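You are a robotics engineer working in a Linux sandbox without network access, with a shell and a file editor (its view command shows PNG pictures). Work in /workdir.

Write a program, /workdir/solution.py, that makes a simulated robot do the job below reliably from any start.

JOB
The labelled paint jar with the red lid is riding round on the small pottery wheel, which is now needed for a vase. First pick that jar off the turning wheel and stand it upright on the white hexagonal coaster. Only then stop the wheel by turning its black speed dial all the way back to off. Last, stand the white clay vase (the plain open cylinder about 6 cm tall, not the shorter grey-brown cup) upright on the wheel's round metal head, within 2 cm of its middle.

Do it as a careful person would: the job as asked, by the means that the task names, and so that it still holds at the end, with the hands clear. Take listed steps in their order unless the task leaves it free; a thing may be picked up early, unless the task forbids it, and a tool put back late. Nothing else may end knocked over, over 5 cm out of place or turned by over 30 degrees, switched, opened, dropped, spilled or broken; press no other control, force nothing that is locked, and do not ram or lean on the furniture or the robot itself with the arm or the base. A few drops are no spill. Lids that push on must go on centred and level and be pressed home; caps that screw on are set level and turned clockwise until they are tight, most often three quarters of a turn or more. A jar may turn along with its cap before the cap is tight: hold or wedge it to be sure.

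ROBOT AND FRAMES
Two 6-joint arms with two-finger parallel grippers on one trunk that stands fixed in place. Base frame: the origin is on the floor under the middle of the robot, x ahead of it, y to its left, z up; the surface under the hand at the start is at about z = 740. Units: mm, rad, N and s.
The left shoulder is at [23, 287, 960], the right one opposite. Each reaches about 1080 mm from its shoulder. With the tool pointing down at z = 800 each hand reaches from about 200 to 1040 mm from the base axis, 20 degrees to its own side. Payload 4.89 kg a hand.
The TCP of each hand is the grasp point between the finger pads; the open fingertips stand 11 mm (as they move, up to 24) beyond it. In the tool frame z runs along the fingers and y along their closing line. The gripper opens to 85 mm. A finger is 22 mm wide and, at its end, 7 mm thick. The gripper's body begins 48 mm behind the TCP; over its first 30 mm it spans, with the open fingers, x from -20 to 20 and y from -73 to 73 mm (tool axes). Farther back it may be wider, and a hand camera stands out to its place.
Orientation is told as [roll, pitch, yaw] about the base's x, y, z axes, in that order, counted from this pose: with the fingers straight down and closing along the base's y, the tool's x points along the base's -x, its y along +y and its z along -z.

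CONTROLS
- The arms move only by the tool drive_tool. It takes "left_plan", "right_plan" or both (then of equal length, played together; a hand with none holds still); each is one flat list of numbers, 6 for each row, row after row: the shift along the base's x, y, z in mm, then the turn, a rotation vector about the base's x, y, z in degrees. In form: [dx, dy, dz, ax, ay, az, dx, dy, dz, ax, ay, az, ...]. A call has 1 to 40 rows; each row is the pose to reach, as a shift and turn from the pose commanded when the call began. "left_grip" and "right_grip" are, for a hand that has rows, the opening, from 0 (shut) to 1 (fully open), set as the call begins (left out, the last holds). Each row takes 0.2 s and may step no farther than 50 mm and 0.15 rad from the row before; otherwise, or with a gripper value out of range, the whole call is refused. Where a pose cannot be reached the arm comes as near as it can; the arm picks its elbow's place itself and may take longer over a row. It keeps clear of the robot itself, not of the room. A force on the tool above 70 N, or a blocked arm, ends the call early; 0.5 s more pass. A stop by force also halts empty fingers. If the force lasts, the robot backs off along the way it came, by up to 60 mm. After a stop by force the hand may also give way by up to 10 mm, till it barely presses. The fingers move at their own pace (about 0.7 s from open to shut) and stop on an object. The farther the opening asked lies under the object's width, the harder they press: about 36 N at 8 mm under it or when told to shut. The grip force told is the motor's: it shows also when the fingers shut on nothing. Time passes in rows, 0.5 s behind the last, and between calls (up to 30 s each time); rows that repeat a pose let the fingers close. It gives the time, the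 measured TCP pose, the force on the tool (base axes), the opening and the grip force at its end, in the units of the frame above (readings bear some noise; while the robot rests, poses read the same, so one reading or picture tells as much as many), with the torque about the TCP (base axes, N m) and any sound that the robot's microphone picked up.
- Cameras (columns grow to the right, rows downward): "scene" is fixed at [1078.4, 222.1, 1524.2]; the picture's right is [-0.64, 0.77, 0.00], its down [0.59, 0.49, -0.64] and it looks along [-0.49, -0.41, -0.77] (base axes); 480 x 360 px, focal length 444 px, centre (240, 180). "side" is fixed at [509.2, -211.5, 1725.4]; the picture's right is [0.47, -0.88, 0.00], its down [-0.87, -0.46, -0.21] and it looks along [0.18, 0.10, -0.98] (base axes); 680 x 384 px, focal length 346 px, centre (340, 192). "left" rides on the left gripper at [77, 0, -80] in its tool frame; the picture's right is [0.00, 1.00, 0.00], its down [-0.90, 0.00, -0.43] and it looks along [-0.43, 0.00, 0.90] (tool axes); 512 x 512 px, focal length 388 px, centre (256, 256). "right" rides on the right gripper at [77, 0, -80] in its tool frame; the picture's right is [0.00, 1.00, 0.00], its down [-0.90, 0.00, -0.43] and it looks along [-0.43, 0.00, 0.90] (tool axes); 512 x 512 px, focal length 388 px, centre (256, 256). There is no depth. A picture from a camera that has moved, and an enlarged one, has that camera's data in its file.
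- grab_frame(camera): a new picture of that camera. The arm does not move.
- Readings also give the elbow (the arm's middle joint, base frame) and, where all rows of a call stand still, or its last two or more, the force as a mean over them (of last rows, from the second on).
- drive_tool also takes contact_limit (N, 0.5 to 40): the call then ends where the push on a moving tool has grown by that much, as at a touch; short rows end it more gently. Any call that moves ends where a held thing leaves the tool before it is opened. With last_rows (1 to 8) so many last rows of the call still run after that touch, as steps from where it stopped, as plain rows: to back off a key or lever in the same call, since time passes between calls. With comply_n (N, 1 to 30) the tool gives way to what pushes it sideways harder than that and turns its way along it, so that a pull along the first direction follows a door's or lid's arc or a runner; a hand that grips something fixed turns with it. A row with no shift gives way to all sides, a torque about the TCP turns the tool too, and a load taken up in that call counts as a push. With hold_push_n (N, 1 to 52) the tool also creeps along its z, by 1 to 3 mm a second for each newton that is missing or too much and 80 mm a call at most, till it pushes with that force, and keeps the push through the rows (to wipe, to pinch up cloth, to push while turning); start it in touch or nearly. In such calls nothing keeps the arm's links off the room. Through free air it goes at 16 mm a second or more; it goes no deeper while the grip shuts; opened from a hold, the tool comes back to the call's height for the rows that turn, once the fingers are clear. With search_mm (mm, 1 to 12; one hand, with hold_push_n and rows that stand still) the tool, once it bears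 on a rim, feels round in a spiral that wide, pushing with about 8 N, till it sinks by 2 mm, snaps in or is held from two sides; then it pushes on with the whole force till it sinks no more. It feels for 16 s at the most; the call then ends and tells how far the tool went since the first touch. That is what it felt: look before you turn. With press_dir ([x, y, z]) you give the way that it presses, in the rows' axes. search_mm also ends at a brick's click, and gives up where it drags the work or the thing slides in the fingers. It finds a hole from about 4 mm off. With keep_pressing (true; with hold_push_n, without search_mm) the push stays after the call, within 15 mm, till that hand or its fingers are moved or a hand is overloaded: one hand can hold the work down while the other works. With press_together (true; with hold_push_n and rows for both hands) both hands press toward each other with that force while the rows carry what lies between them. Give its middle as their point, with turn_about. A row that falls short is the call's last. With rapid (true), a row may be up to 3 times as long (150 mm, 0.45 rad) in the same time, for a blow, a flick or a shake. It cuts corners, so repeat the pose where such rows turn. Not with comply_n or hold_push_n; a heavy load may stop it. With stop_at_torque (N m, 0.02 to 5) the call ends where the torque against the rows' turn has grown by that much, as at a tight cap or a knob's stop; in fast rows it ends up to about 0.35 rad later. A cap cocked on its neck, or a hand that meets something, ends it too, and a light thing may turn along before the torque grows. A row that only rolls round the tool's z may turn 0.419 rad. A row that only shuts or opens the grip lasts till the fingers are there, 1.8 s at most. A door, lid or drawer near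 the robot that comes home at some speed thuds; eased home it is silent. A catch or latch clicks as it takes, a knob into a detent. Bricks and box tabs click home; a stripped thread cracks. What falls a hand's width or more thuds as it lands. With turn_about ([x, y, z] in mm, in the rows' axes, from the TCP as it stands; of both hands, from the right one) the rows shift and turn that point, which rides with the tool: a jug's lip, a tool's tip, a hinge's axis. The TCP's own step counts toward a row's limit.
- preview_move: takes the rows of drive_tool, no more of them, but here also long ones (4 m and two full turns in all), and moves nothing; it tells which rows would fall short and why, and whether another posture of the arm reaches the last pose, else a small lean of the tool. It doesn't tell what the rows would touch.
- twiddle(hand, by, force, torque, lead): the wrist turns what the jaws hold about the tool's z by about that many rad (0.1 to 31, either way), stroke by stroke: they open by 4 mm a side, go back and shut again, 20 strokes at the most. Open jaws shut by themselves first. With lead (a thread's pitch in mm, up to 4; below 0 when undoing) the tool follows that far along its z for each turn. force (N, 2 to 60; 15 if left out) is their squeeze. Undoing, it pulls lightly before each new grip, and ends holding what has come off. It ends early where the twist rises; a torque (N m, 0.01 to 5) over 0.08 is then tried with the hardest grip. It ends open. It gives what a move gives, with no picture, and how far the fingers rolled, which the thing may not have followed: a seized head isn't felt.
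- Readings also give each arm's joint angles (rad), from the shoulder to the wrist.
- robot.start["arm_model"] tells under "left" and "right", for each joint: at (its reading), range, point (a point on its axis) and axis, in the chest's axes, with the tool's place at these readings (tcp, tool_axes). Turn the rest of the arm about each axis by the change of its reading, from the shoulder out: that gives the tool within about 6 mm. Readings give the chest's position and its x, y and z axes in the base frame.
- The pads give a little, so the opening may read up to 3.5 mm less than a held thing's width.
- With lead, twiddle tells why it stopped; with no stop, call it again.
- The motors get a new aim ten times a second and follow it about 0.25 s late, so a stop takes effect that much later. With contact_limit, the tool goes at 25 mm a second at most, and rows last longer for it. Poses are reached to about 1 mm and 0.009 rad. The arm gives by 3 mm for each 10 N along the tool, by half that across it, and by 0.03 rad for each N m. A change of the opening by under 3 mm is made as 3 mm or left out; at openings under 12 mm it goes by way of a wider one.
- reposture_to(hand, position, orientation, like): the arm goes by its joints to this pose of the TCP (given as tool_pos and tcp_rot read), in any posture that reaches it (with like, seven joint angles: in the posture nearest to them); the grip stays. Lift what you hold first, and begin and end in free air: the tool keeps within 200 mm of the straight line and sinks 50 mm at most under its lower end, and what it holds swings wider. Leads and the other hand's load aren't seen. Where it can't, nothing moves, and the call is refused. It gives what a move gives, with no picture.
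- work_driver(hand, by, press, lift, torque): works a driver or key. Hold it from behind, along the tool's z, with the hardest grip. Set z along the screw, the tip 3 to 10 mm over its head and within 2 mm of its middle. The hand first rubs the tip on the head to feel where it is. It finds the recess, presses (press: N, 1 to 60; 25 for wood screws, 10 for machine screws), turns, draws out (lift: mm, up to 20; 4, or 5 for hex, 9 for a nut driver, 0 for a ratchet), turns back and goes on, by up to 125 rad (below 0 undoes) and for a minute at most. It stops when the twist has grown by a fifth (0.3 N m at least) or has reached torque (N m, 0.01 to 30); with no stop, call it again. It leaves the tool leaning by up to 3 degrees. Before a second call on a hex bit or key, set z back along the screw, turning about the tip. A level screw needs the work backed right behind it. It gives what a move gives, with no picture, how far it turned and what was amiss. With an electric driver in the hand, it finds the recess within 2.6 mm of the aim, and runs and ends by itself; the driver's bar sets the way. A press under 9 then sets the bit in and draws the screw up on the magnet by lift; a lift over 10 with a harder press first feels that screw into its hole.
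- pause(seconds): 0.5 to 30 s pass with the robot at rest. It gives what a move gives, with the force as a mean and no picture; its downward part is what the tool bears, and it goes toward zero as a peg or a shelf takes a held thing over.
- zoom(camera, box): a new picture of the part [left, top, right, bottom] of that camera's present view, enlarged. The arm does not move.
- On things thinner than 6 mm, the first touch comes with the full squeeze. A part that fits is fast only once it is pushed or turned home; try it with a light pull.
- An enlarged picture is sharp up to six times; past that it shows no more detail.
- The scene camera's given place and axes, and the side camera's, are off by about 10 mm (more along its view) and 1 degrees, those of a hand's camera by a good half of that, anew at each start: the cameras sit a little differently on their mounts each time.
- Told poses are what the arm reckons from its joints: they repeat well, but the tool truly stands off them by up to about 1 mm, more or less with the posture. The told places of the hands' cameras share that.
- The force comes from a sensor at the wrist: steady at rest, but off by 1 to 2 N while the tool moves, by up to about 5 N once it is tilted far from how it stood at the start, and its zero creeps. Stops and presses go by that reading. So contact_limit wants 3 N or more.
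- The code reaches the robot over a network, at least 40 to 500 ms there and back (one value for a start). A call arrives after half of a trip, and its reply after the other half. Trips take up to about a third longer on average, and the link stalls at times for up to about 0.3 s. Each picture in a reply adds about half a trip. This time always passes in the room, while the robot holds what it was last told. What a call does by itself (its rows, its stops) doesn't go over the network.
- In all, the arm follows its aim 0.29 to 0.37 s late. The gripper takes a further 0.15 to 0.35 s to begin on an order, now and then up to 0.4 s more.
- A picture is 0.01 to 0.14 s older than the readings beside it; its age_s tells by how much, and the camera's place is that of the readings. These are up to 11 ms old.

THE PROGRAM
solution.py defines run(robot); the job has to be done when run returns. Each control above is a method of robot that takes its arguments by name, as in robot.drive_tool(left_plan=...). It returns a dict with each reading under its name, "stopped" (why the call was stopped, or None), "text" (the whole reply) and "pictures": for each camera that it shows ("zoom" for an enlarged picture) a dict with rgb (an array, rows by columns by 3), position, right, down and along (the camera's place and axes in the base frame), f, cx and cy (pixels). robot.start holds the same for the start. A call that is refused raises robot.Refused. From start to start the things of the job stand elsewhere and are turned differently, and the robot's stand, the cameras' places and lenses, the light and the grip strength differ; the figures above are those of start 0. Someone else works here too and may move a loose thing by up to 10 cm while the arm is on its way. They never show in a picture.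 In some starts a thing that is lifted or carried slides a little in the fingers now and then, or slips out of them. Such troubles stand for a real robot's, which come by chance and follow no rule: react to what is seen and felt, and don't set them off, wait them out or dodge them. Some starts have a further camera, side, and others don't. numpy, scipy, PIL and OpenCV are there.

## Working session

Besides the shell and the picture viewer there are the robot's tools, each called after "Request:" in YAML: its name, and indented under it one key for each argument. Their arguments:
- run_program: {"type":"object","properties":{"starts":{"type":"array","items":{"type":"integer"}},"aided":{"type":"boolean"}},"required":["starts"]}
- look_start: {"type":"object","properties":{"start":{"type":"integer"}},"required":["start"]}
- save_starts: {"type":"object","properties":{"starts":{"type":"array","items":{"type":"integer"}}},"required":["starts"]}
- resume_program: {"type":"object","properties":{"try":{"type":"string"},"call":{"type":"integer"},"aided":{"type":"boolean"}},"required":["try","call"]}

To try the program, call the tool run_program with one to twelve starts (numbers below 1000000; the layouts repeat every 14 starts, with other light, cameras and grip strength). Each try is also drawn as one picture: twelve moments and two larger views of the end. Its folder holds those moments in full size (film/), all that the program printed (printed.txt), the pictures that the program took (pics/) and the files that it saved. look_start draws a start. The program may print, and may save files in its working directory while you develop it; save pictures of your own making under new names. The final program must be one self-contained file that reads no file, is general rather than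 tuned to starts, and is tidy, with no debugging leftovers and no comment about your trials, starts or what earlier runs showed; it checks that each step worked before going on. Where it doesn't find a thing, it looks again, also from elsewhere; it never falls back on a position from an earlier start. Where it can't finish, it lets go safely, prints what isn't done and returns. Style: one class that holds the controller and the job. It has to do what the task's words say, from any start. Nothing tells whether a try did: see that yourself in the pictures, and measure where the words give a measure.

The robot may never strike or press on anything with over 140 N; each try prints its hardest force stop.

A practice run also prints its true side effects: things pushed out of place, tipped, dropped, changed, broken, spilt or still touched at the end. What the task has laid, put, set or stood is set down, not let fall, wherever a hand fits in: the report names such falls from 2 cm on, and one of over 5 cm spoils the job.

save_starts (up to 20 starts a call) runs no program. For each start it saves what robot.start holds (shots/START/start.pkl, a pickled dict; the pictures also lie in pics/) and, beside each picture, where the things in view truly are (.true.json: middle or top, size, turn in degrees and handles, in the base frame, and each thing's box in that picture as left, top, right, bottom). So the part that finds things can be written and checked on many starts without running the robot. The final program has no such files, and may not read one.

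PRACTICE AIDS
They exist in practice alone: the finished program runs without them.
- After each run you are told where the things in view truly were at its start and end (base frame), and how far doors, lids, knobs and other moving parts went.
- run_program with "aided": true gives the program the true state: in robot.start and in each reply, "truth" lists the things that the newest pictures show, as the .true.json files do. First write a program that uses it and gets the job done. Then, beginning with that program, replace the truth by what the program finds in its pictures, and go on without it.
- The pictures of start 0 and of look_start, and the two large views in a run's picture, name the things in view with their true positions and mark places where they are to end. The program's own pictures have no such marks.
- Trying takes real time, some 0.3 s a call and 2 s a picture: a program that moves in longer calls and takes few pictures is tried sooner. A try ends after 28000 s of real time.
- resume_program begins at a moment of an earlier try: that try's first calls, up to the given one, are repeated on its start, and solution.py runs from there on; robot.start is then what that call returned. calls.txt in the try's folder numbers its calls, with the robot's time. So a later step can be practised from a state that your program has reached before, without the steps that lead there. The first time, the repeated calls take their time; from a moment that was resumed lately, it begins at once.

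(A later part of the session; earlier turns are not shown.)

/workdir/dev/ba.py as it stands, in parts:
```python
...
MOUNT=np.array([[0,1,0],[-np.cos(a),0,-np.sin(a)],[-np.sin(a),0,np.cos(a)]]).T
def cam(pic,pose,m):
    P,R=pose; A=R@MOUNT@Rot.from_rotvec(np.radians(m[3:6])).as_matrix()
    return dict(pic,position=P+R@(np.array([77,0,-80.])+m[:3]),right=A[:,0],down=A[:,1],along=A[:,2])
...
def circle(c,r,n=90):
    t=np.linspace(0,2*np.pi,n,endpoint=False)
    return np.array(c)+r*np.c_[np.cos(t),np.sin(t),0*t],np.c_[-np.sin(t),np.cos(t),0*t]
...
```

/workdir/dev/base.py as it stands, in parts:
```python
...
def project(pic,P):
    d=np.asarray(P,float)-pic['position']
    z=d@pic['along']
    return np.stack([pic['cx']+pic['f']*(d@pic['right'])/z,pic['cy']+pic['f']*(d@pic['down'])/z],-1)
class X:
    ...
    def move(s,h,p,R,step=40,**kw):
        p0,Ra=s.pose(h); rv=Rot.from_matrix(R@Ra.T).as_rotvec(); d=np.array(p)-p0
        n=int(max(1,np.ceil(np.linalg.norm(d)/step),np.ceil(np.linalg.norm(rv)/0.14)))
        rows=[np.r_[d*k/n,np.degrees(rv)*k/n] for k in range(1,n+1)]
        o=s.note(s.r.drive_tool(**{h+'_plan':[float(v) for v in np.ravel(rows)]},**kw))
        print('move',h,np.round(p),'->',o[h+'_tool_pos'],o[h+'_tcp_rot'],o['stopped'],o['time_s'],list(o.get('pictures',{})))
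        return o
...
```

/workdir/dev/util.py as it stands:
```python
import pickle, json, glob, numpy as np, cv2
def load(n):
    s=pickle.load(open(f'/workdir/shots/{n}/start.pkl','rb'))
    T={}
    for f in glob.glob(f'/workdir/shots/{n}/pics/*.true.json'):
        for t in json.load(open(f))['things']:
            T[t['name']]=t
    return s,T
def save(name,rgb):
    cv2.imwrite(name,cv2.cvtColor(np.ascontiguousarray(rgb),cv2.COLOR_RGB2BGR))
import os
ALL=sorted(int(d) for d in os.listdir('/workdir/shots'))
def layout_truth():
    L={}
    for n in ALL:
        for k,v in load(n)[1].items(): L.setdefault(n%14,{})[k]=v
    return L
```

View /workdir/dev/m.png

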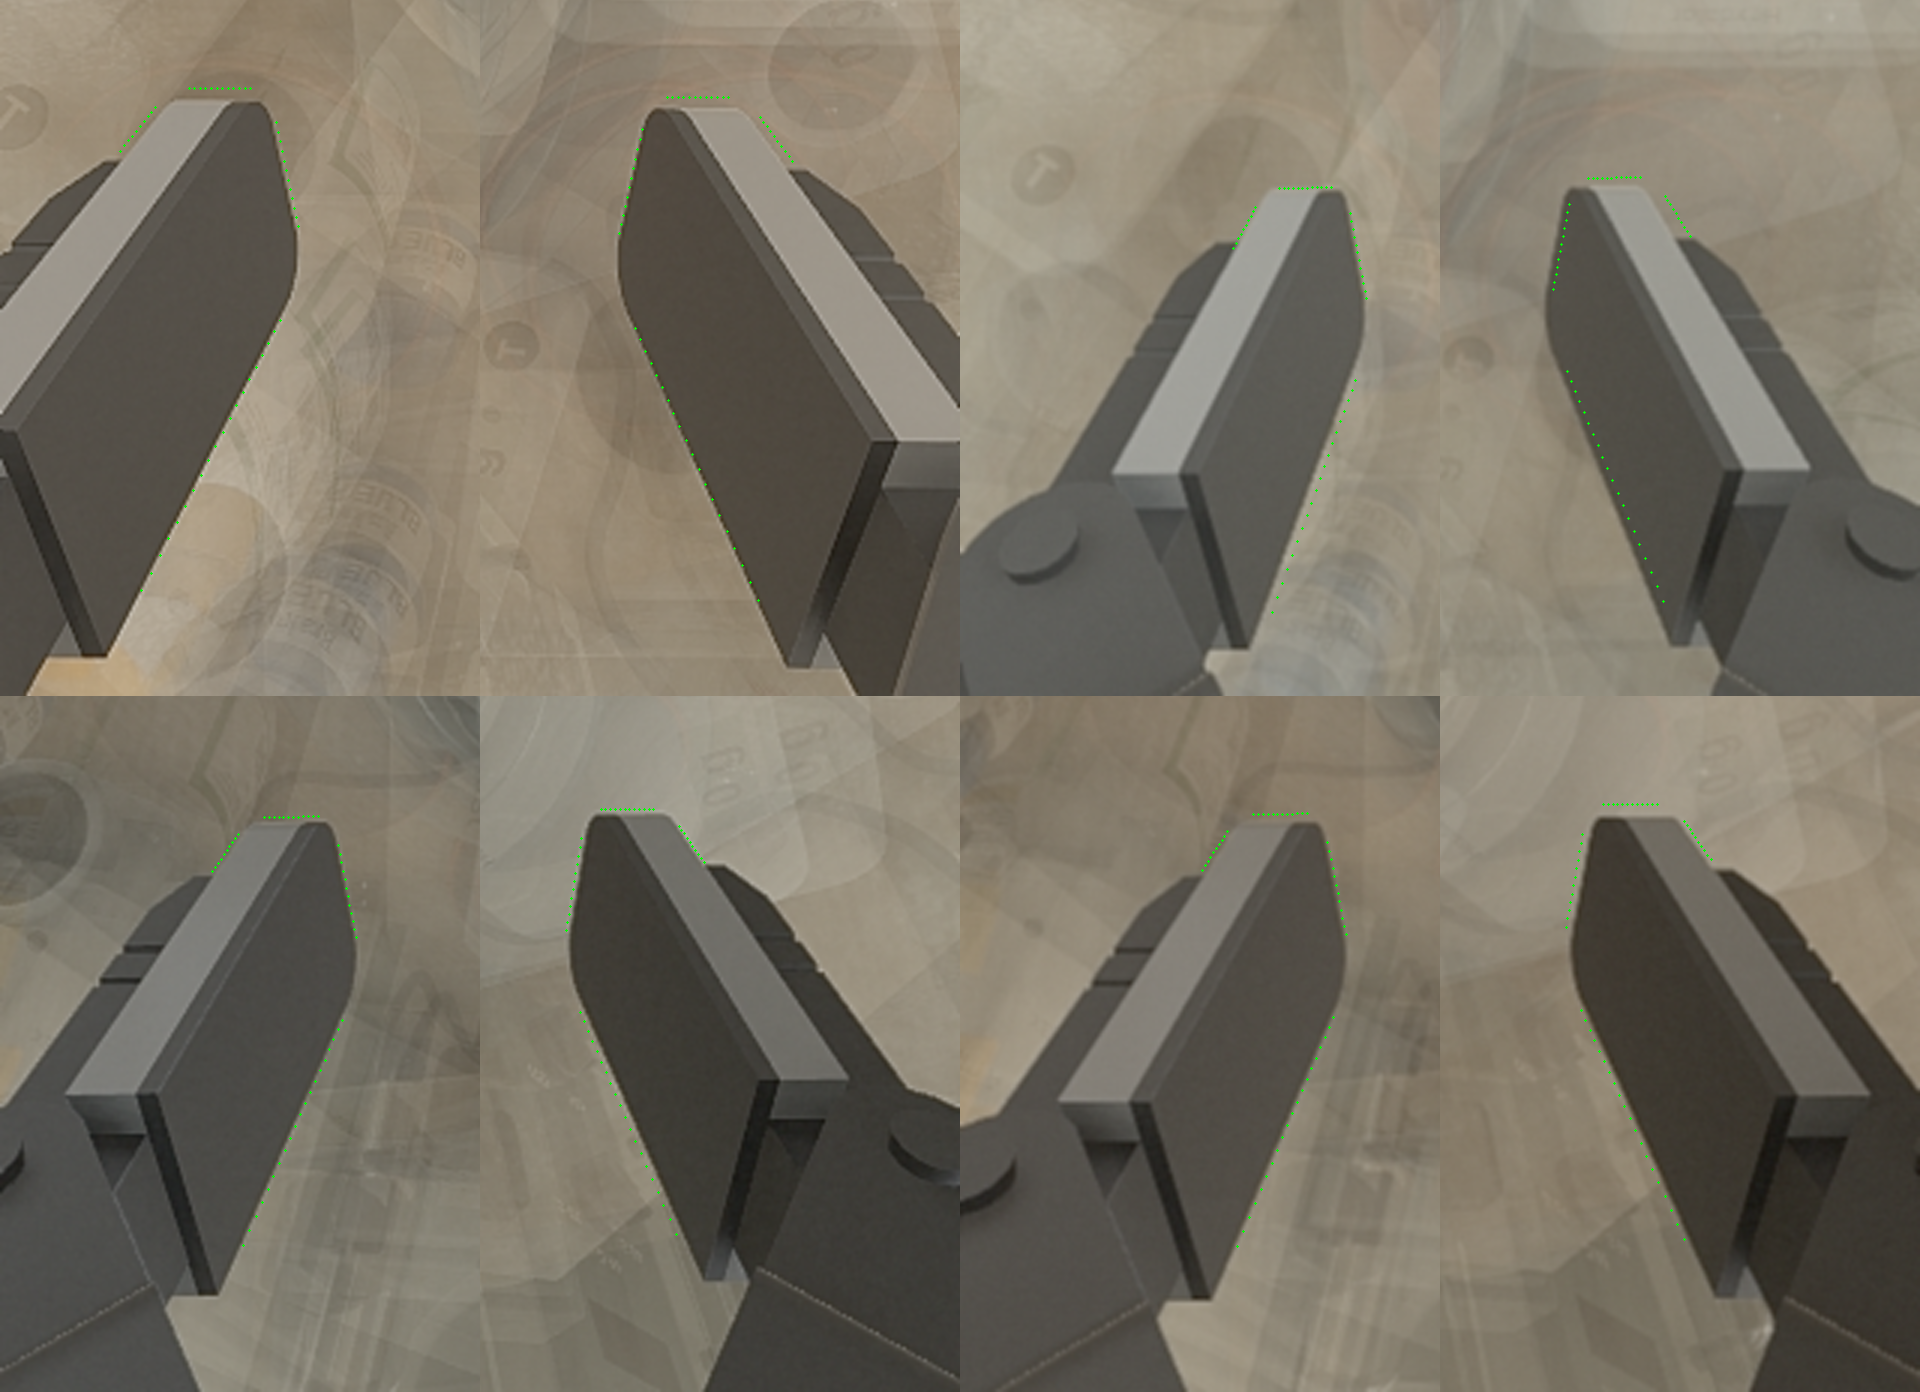

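```bash
cd /workdir/dev; cat >> util.py <<'E'
def truth(n,L={}):
    if not L: L.update(layout_truth())
    s,T=load(n); t={**L[n%14],**T}
    W=np.array(t['top of the wheel head']['top']); D=np.array(t['wheel speed dial']['centre']); f=(D-W)[:2]; f/=np.linalg.norm(f); l=np.array([f[1],-f[0]])
    out=dict(wheel=W,dial=D,coaster=np.array(t['hexagonal clay coaster']['centre']),vase=np.array(t['dry clay vase']['centre']),jar=np.array(t['red paint jar']['centre']),
      cup=np.r_[W[:2]+60*f-145*l,774],round=np.r_[W[:2]+150*f-405*l,743])
    return s,out
E
cat > crops.py <<'E'
from util import *
from base import *
def flat(p,c,half,z,s=1.0):
    g=np.arange(-half,half,s); X,Y=np.meshgrid(c[0]+g,c[1]+g)
    q=(project(p,np.stack([X,Y,np.full_like(X,z)],-1))-.5).astype(np.float32)
    return cv2.remap(p['rgb'],q,None,cv2.INTER_CUBIC)
rows=[]
for n in ALL:
    s,t=truth(n); p=s['pictures']['scene']
    im=np.hstack([flat(p,t[k],70,z,1.5) for k,z in [('coaster',747),('vase',803),('cup',800),('jar',902)]])
    cv2.putText(im,str(n),(2,12),0,.45,(255,255,0),1); rows.append(im)
    if 'side' not in s['pictures']: print('no side',n)
save('m.png',np.hstack([np.vstack(rows[i:i+12]) for i in range(0,60,12)]))
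E
python3 crops.py
```

```text
(no output)
```

View /workdir/dev/m.png

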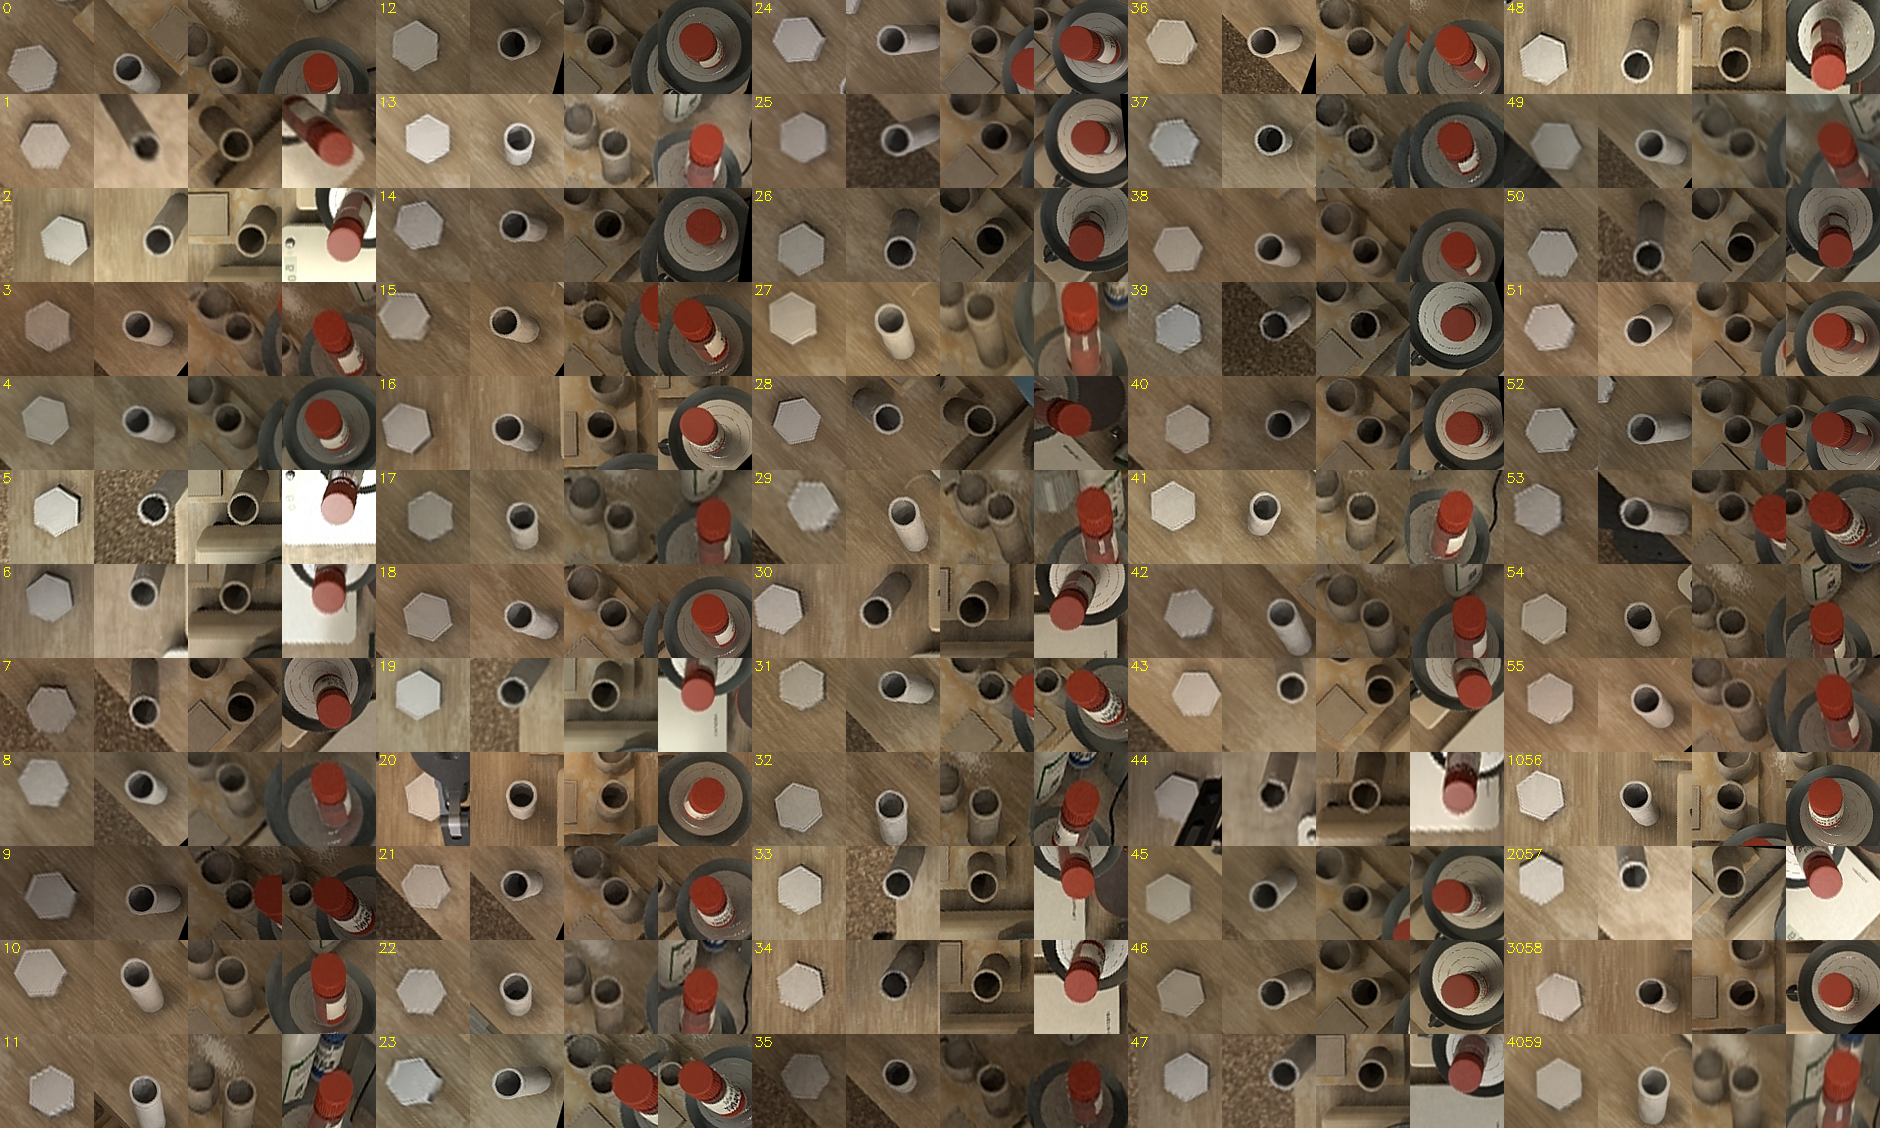

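```bash
cd /workdir/dev; cat > geo3.py <<'E'
from ba import *
log=pickle.load(open('/workdir/runs/002_start2/log.pkl','rb'))
pics=[list(o['pictures'].values())[0] for o in log]
m=np.array([-8.043,2.013,4.548,-0.776,-0.063,-0.43])
def fix(p):
    A=np.array([p['right'],p['down'],p['along']]).T; R=A@MOUNT.T; P=p['position']-R@np.array([77,0,-80.]); return cam(p,(P,R),m)
def draw(p,sets,c,half,S=4):
    u,v=project(p,c); S=330/half
    M=np.array([[S,0,330-S*(u-.5)],[0,S,330-S*(v-.5)]]); im=cv2.warpAffine((255*(p['rgb']/255)**.6).astype(np.uint8),M,(660,660),flags=cv2.INTER_CUBIC)
    for P,col in sets:
        for a,b in (project(p,P)-[u,v])*S+330: cv2.circle(im,(int(a),int(b)),1,col,-1)
    return im
D=np.array([595,580,0.])
def rect(z): return np.vstack([np.linspace(D+a+[0,0,z],D+b+[0,0,z],12) for a,b in [([-15,4,0],[15,4,0]),([-15,-4,0],[15,-4,0]),([15,-4,0],[15,4,0]),([-15,-4,0],[-15,4,0])]])
S=[(circle(D+[0,0,786],15,40)[0],(0,255,0)),(circle(D+[0,0,793],15,40)[0],(255,0,0)),(rect(805),(0,255,255))]
ims=[draw(fix(pics[i]),S,D+[0,0,795],h) for i,h in [(9,150),(12,150),(19,60)]]
V=np.array([489,608,0.])
S=[(circle(V+[0,0,803],23.7,40)[0],(0,255,0)),(circle(V+[0,0,803],18.7,40)[0],(255,0,0)),(circle(V+[0,0,740],23,40)[0],(0,255,255))]
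ims+=[draw(fix(pics[i]),S,V+[0,0,785],h) for i,h in [(8,50),(11,80),(16,100)]]
save('m.png',np.vstack([np.hstack(ims[:3]),np.hstack(ims[3:])]))
E
python3 geo3.py
```

```text
(no output)
```

View /workdir/dev/m.png

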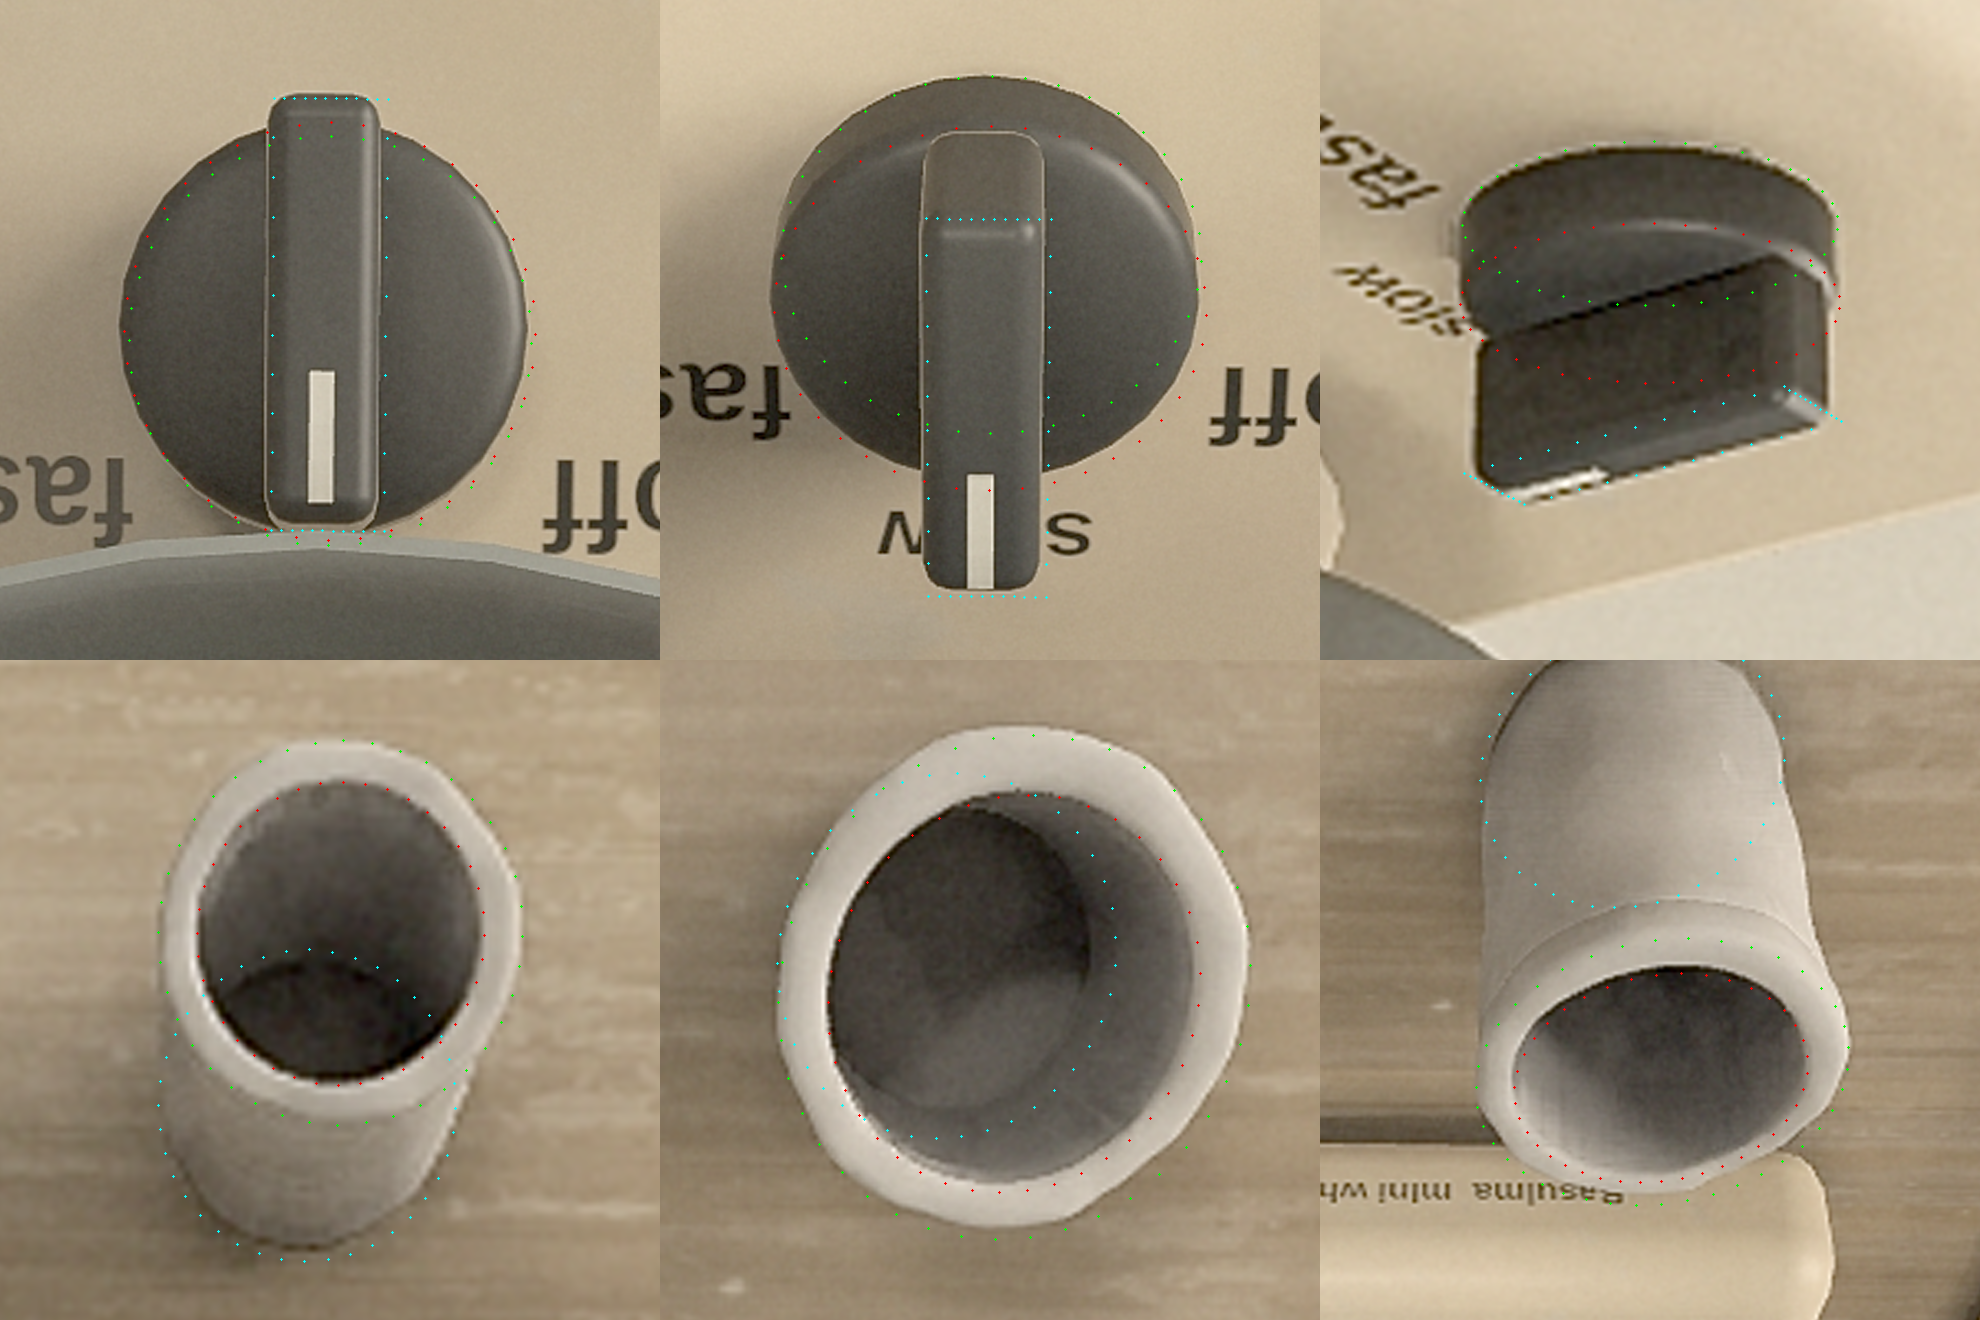

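```bash
cd /workdir/dev; cat > per.py <<'E'
import cv2
import numpy as np
from scipy.optimize import least_squares
from scipy.spatial.transform import Rotation

BENCH = 740.0
UP = np.array([0.0, 0.0, 1.0])
LENS_PLACE = np.array([77.0, 0.0, -80.0])
LENS_AXES = np.array([[0, 1, 0], [-0.9028, 0, -0.4301], [-0.4301, 0, 0.9028]]).T

def heading(deg):
    a = np.radians(deg)
    return np.stack([np.cos(a), np.sin(a), np.zeros_like(a)], -1)

def grid(centre, half, step):
    s = np.arange(-half, half + 1e-6, step)
    return centre + np.stack(np.meshgrid(s, s, [0.0]), -1).reshape(-1, 3)

class P:
    @staticmethod
    def make_view(picture, place=None, axes=None):
        if place is None:
            place = picture["position"]
            axes = np.column_stack([picture[k] for k in ("right", "down", "along")])
        colour = np.log(cv2.GaussianBlur(picture["rgb"].astype(np.float32), (0, 0), 0.6) + 8)
        return dict(colour=colour, place=np.asarray(place, float), axes=axes, f=picture["f"],
                    centre=np.array([picture["cx"], picture["cy"]]) - 0.5)

    @staticmethod
    def project(view, points):
        local = (points - view["place"]) @ view["axes"]
        return view["centre"] + view["f"] * local[..., :2] / np.maximum(local[..., 2:], 1.0)

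    @staticmethod
    def read(view, pixels):
        flat = pixels.reshape(-1, 2).astype(np.float32)
        sheet = np.resize(flat, (len(flat) // 1000 + 1, 1000, 2))
        colours = cv2.remap(view["colour"], sheet, None, cv2.INTER_LINEAR, borderValue=(np.nan,) * 3)
        return colours.reshape(-1, 3)[:len(flat)].reshape(pixels.shape[:-1] + (3,))

    def colours(self, view, points):
        return self.read(view, self.project(view, points))

    @staticmethod
    def vote(contrast):
        return np.nan_to_num(np.tanh(contrast)).mean(-1)

    @staticmethod
    def facing(view, centres, normals):
        return (view["place"] - centres) @ normals.T > 0

    def lid_score(self, view, centres):
        def redness(c):
            return np.minimum(c[..., 0] - c[..., 1], c[..., 0] - 2 * c[..., 1] + c[..., 2])
        out = heading(np.arange(0, 360, 18.0))
        inner = self.colours(view, centres[:, None] + 22.5 * out)
        middle = self.colours(view, centres[:, None] + 10 * out[::4])
        outer = self.colours(view, centres[:, None] + 29 * out)
        red = self.vote(redness(np.concatenate([inner, middle], 1)) / 0.2)
        far = ~self.facing(view, centres, out)
        edge = np.nan_to_num(np.tanh((redness(inner) - redness(outer)) / 0.2))
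        near = np.nan_to_num(np.tanh(np.abs(inner - outer).max(-1) / 0.2))
        return np.minimum(red, (edge * far).sum(1) / far.sum(1)) * 0.9 + 0.1 * near.mean(1)

    def coaster_score(self, view, centres):
        best = np.full(len(centres), -1.0)
        for turn in range(0, 60, 10):
            sides = np.repeat(np.arange(0, 360, 60.0), 3) + turn
            out = heading(sides)
            edge = centres[:, None] + 33.5 * out + np.tile([-12, 0, 12], 6)[:, None] * heading(sides + 90)
            foot = 7 * self.facing(view, centres, out)[..., None] * UP
            step = self.colours(view, edge - 3.5 * out) - self.colours(view, edge + 3 * out - foot)
            best = np.maximum(best, self.vote(np.minimum(step[..., 2] / 0.12, (step[..., 2] - step[..., 0]) / 0.08)))
        return best

    def vase_parts(self, view, centres):
        out = heading(np.arange(0, 360, 20.0))
        rim = self.colours(view, centres[:, None] + 20.8 * out)
        hole = self.colours(view, centres[:, None] + 15 * out)
        around = self.colours(view, centres[:, None] + 42 * out)
        outer = self.colours(view, centres[:, None] + 27 * out)
        pale = np.median(rim[..., 2] - rim[..., 0], 1) - np.median(around[..., 2] - around[..., 0], 1)
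        bright = np.median(rim[..., 2], 1) - np.median(around[..., 2], 1)
        far = ~self.facing(view, centres, out)
        edge = np.nan_to_num(np.tanh(np.abs(rim - outer).max(-1) / 0.12))
        return self.vote((rim - hole).mean(-1) / 0.15), np.nan_to_num(pale), np.nan_to_num(bright), (edge * far).sum(1) / far.sum(1)

    def vase_score(self, view, centres):
        ring, pale, bright, edge = self.vase_parts(view, centres)
        return np.minimum(0.75 * ring + 0.25 * edge, pale / 0.17)

    def search(self, view, score, centre, half, count=4):
        cells = grid(centre, half, 3.0)
        cells = cells[np.isfinite(self.colours(view, cells)[:, 0])]
        if not len(cells):
            return []
        scores = np.concatenate([score(view, part) for part in np.array_split(cells, len(cells) // 5000 + 1)])
        found = []
        for _ in range(count):
            peak = cells[scores.argmax()]
            scores[np.linalg.norm(cells - peak, axis=1) < 35] = -1
            near = grid(peak, 4, 0.5)
            fine = score(view, near)
            found.append((fine.max(), near[fine > fine.max() - 0.02].mean(0)))
        return sorted(found, key=lambda f: -f[0])

    def fit_outline(self, view, outline, guess, spread, reaches):
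        """outline(params) -> pixels, normals"""
        params = guess
        for reach in reaches:
            pixels, normals = outline(params)
            offsets = np.arange(-reach - 0.5, reach + 0.6, 0.25)
            profile = self.read(view, pixels[:, None] + offsets[:, None] * normals[:, None])
            profile = np.exp(profile / 2)
            step = np.nan_to_num(np.linalg.norm(profile[:, 4:] - profile[:, :-4], axis=2))
            edges = pixels + offsets[step.argmax(1) + 2, None] * normals
            clear = step.max(1) > 0.25
            def misfit(p):
                return ((outline(p)[0] - edges) * normals).sum(1)[clear]
            params = least_squares(lambda p: np.r_[misfit(p), (p - prior) / spread], params, loss="cauchy", f_scale=max(0.5, reach / 5)).x if (prior := guess) is not None else 0
        return params, (np.abs(misfit(params)) < 1).sum() / len(pixels)

    def trace(self, view, points, tangents):
        pixels = self.project(view, points)
        along = self.project(view, points + 0.1 * tangents) - pixels
        return pixels, along[..., ::-1] * [1, -1] / np.linalg.norm(along, axis=-1, keepdims=True)

    def calibrate(self, picture):
        lines = [((9.65, 43.8, 9.6), (9.65, 48.4, 9.6), 12), ((-6, 42.8, 11), (6, 42.8, 11), 14),
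                 ((-11, 42.8, -23), (-11, 42.8, 4), 24), ((11, 49.45, 5), (11, 49.45, -24), 20),
                 ((11, 44.8, -26.4), (11, 48.4, -26.4), 6)]
        points = np.vstack([np.linspace(a, b, n) for a, b, n in lines])
        tangents = np.vstack([np.tile(np.subtract(b, a), (n, 1)) for a, b, n in lines])
        points, tangents = (np.vstack([v, v * [1, -1, 1]]) for v in (points, tangents))
        view = self.make_view(picture, LENS_PLACE, LENS_AXES)
        s = np.arange(-18, 18.1, 1.5)
        shifts = np.stack(np.meshgrid(s, s, s), -1).reshape(-1, 3)
        normals = self.trace(view, points[::2], tangents[::2])[1]
        pixels = self.project(view, points[::2] - shifts[:, None])
        step = np.linalg.norm(self.read(view, pixels + 3.5 * normals) - self.read(view, pixels - 3.5 * normals), axis=-1)
        votes = self.vote(step / 0.5)
        def mounted(p):
            return LENS_PLACE + p[:3], LENS_AXES @ Rotation.from_rotvec(p[3:], degrees=True).as_matrix()
        def outline(p):
            place, axes = mounted(p)
            return self.trace(dict(view, place=place, axes=axes), points, tangents)
        fits = []
        for _ in range(3):
            shift = shifts[votes.argmax()]
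            votes[np.linalg.norm(shifts - shift, axis=1) < 3.5] = 0
            fits.append(self.fit_outline(view, outline, np.r_[shift, 0, 0, 0], np.array([6, 6, 6, .6, .6, .6]), (7, 4, 3, 2)))
        params, quality = max(fits, key=lambda f: f[1])
        return mounted(params), quality, params, [f[1] for f in fits]
E
cat > t_cal.py <<'E'
from util import *
from per import *
import time
np.set_printoptions(suppress=True,precision=2,linewidth=150)
p=P(); C={}
for n in ALL:
    s,t=truth(n)
    for h in ['left','right']:
        t0=time.time(); m,q,par,qs=p.calibrate(s['pictures'][h]); C[n,h]=m
        if q<0.8 or n in(2,5,10,4,8,17): print(n,h,par,np.array(qs),round(time.time()-t0,2))
pickle.dump(C,open('cal.pkl','wb'))
E
python3 t_cal.py
```

```text
2 left [-7.89  2.24  4.67 -0.87 -0.14 -0.35] [0.84 0.47 0.34] 0.39
2 right [ 4.12  3.67  2.22 -0.03 -0.27 -0.26] [0.92 0.51 0.53] 0.39
3 right [-6.8  -1.87 10.57  1.07 -0.33  0.11] [0.72 0.53 0.55] 0.35
4 left [-5.94  1.76 -2.87 -0.04  0.3  -0.1 ] [0.97 0.97 0.47] 0.22
4 right [-0.01 -0.53 -6.7   0.04 -0.49  0.45] [0.97 0.56 0.55] 0.29
5 left [11.71 -1.4  -8.71 -0.76 -0.06  0.18] [0.95 0.58 0.95] 0.26
5 right [-0.11 -0.15  0.6   0.07  0.11  0.01] [0.97 0.62 0.68] 0.21
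7 right [ 3.65  0.37  7.96  0.45  0.21 -0.2 ] [0.79 0.51 0.53] 0.29
8 left [-3.67  2.69 -9.17  0.26  0.3  -0.35] [0.99 0.48 0.45] 0.29
8 right [ 7.04 -1.21 -0.17  0.3  -0.07  0.11] [0.99 0.45 0.54] 0.3
10 left [-4.42 -0.13 12.43  0.1  -0.22  0.45] [0.75 0.6  0.52] 0.34
10 right [ 0.16  0.95 -9.07  0.56  0.47  0.41] [0.96 0.49 0.95] 0.24
15 left [-1.86 -4.01 10.79 -0.03  0.62  0.  ] [0.78 0.45 0.58] 0.29
17 left [  4.71  -3.44 -13.27   0.11   0.18   0.01] [0.97 0.97 0.57] 0.25
17 right [ 0.71  6.36 10.87  0.08  0.17 -0.31] [0.42 0.72 0.44] 0.29
31 right [-4.7   6.42 -2.6   0.13  0.1  -0.31] [0.8  0.62 0.56] 0.22
34 right [ 12.26  18.3  -14.68   0.38  -1.71   0.84] [0.47 0.48 0.46] 0.24
39 right [ 1.79  4.91  2.48 -0.05  0.1  -0.38] [0.8  0.51 0.79] 0.3
```

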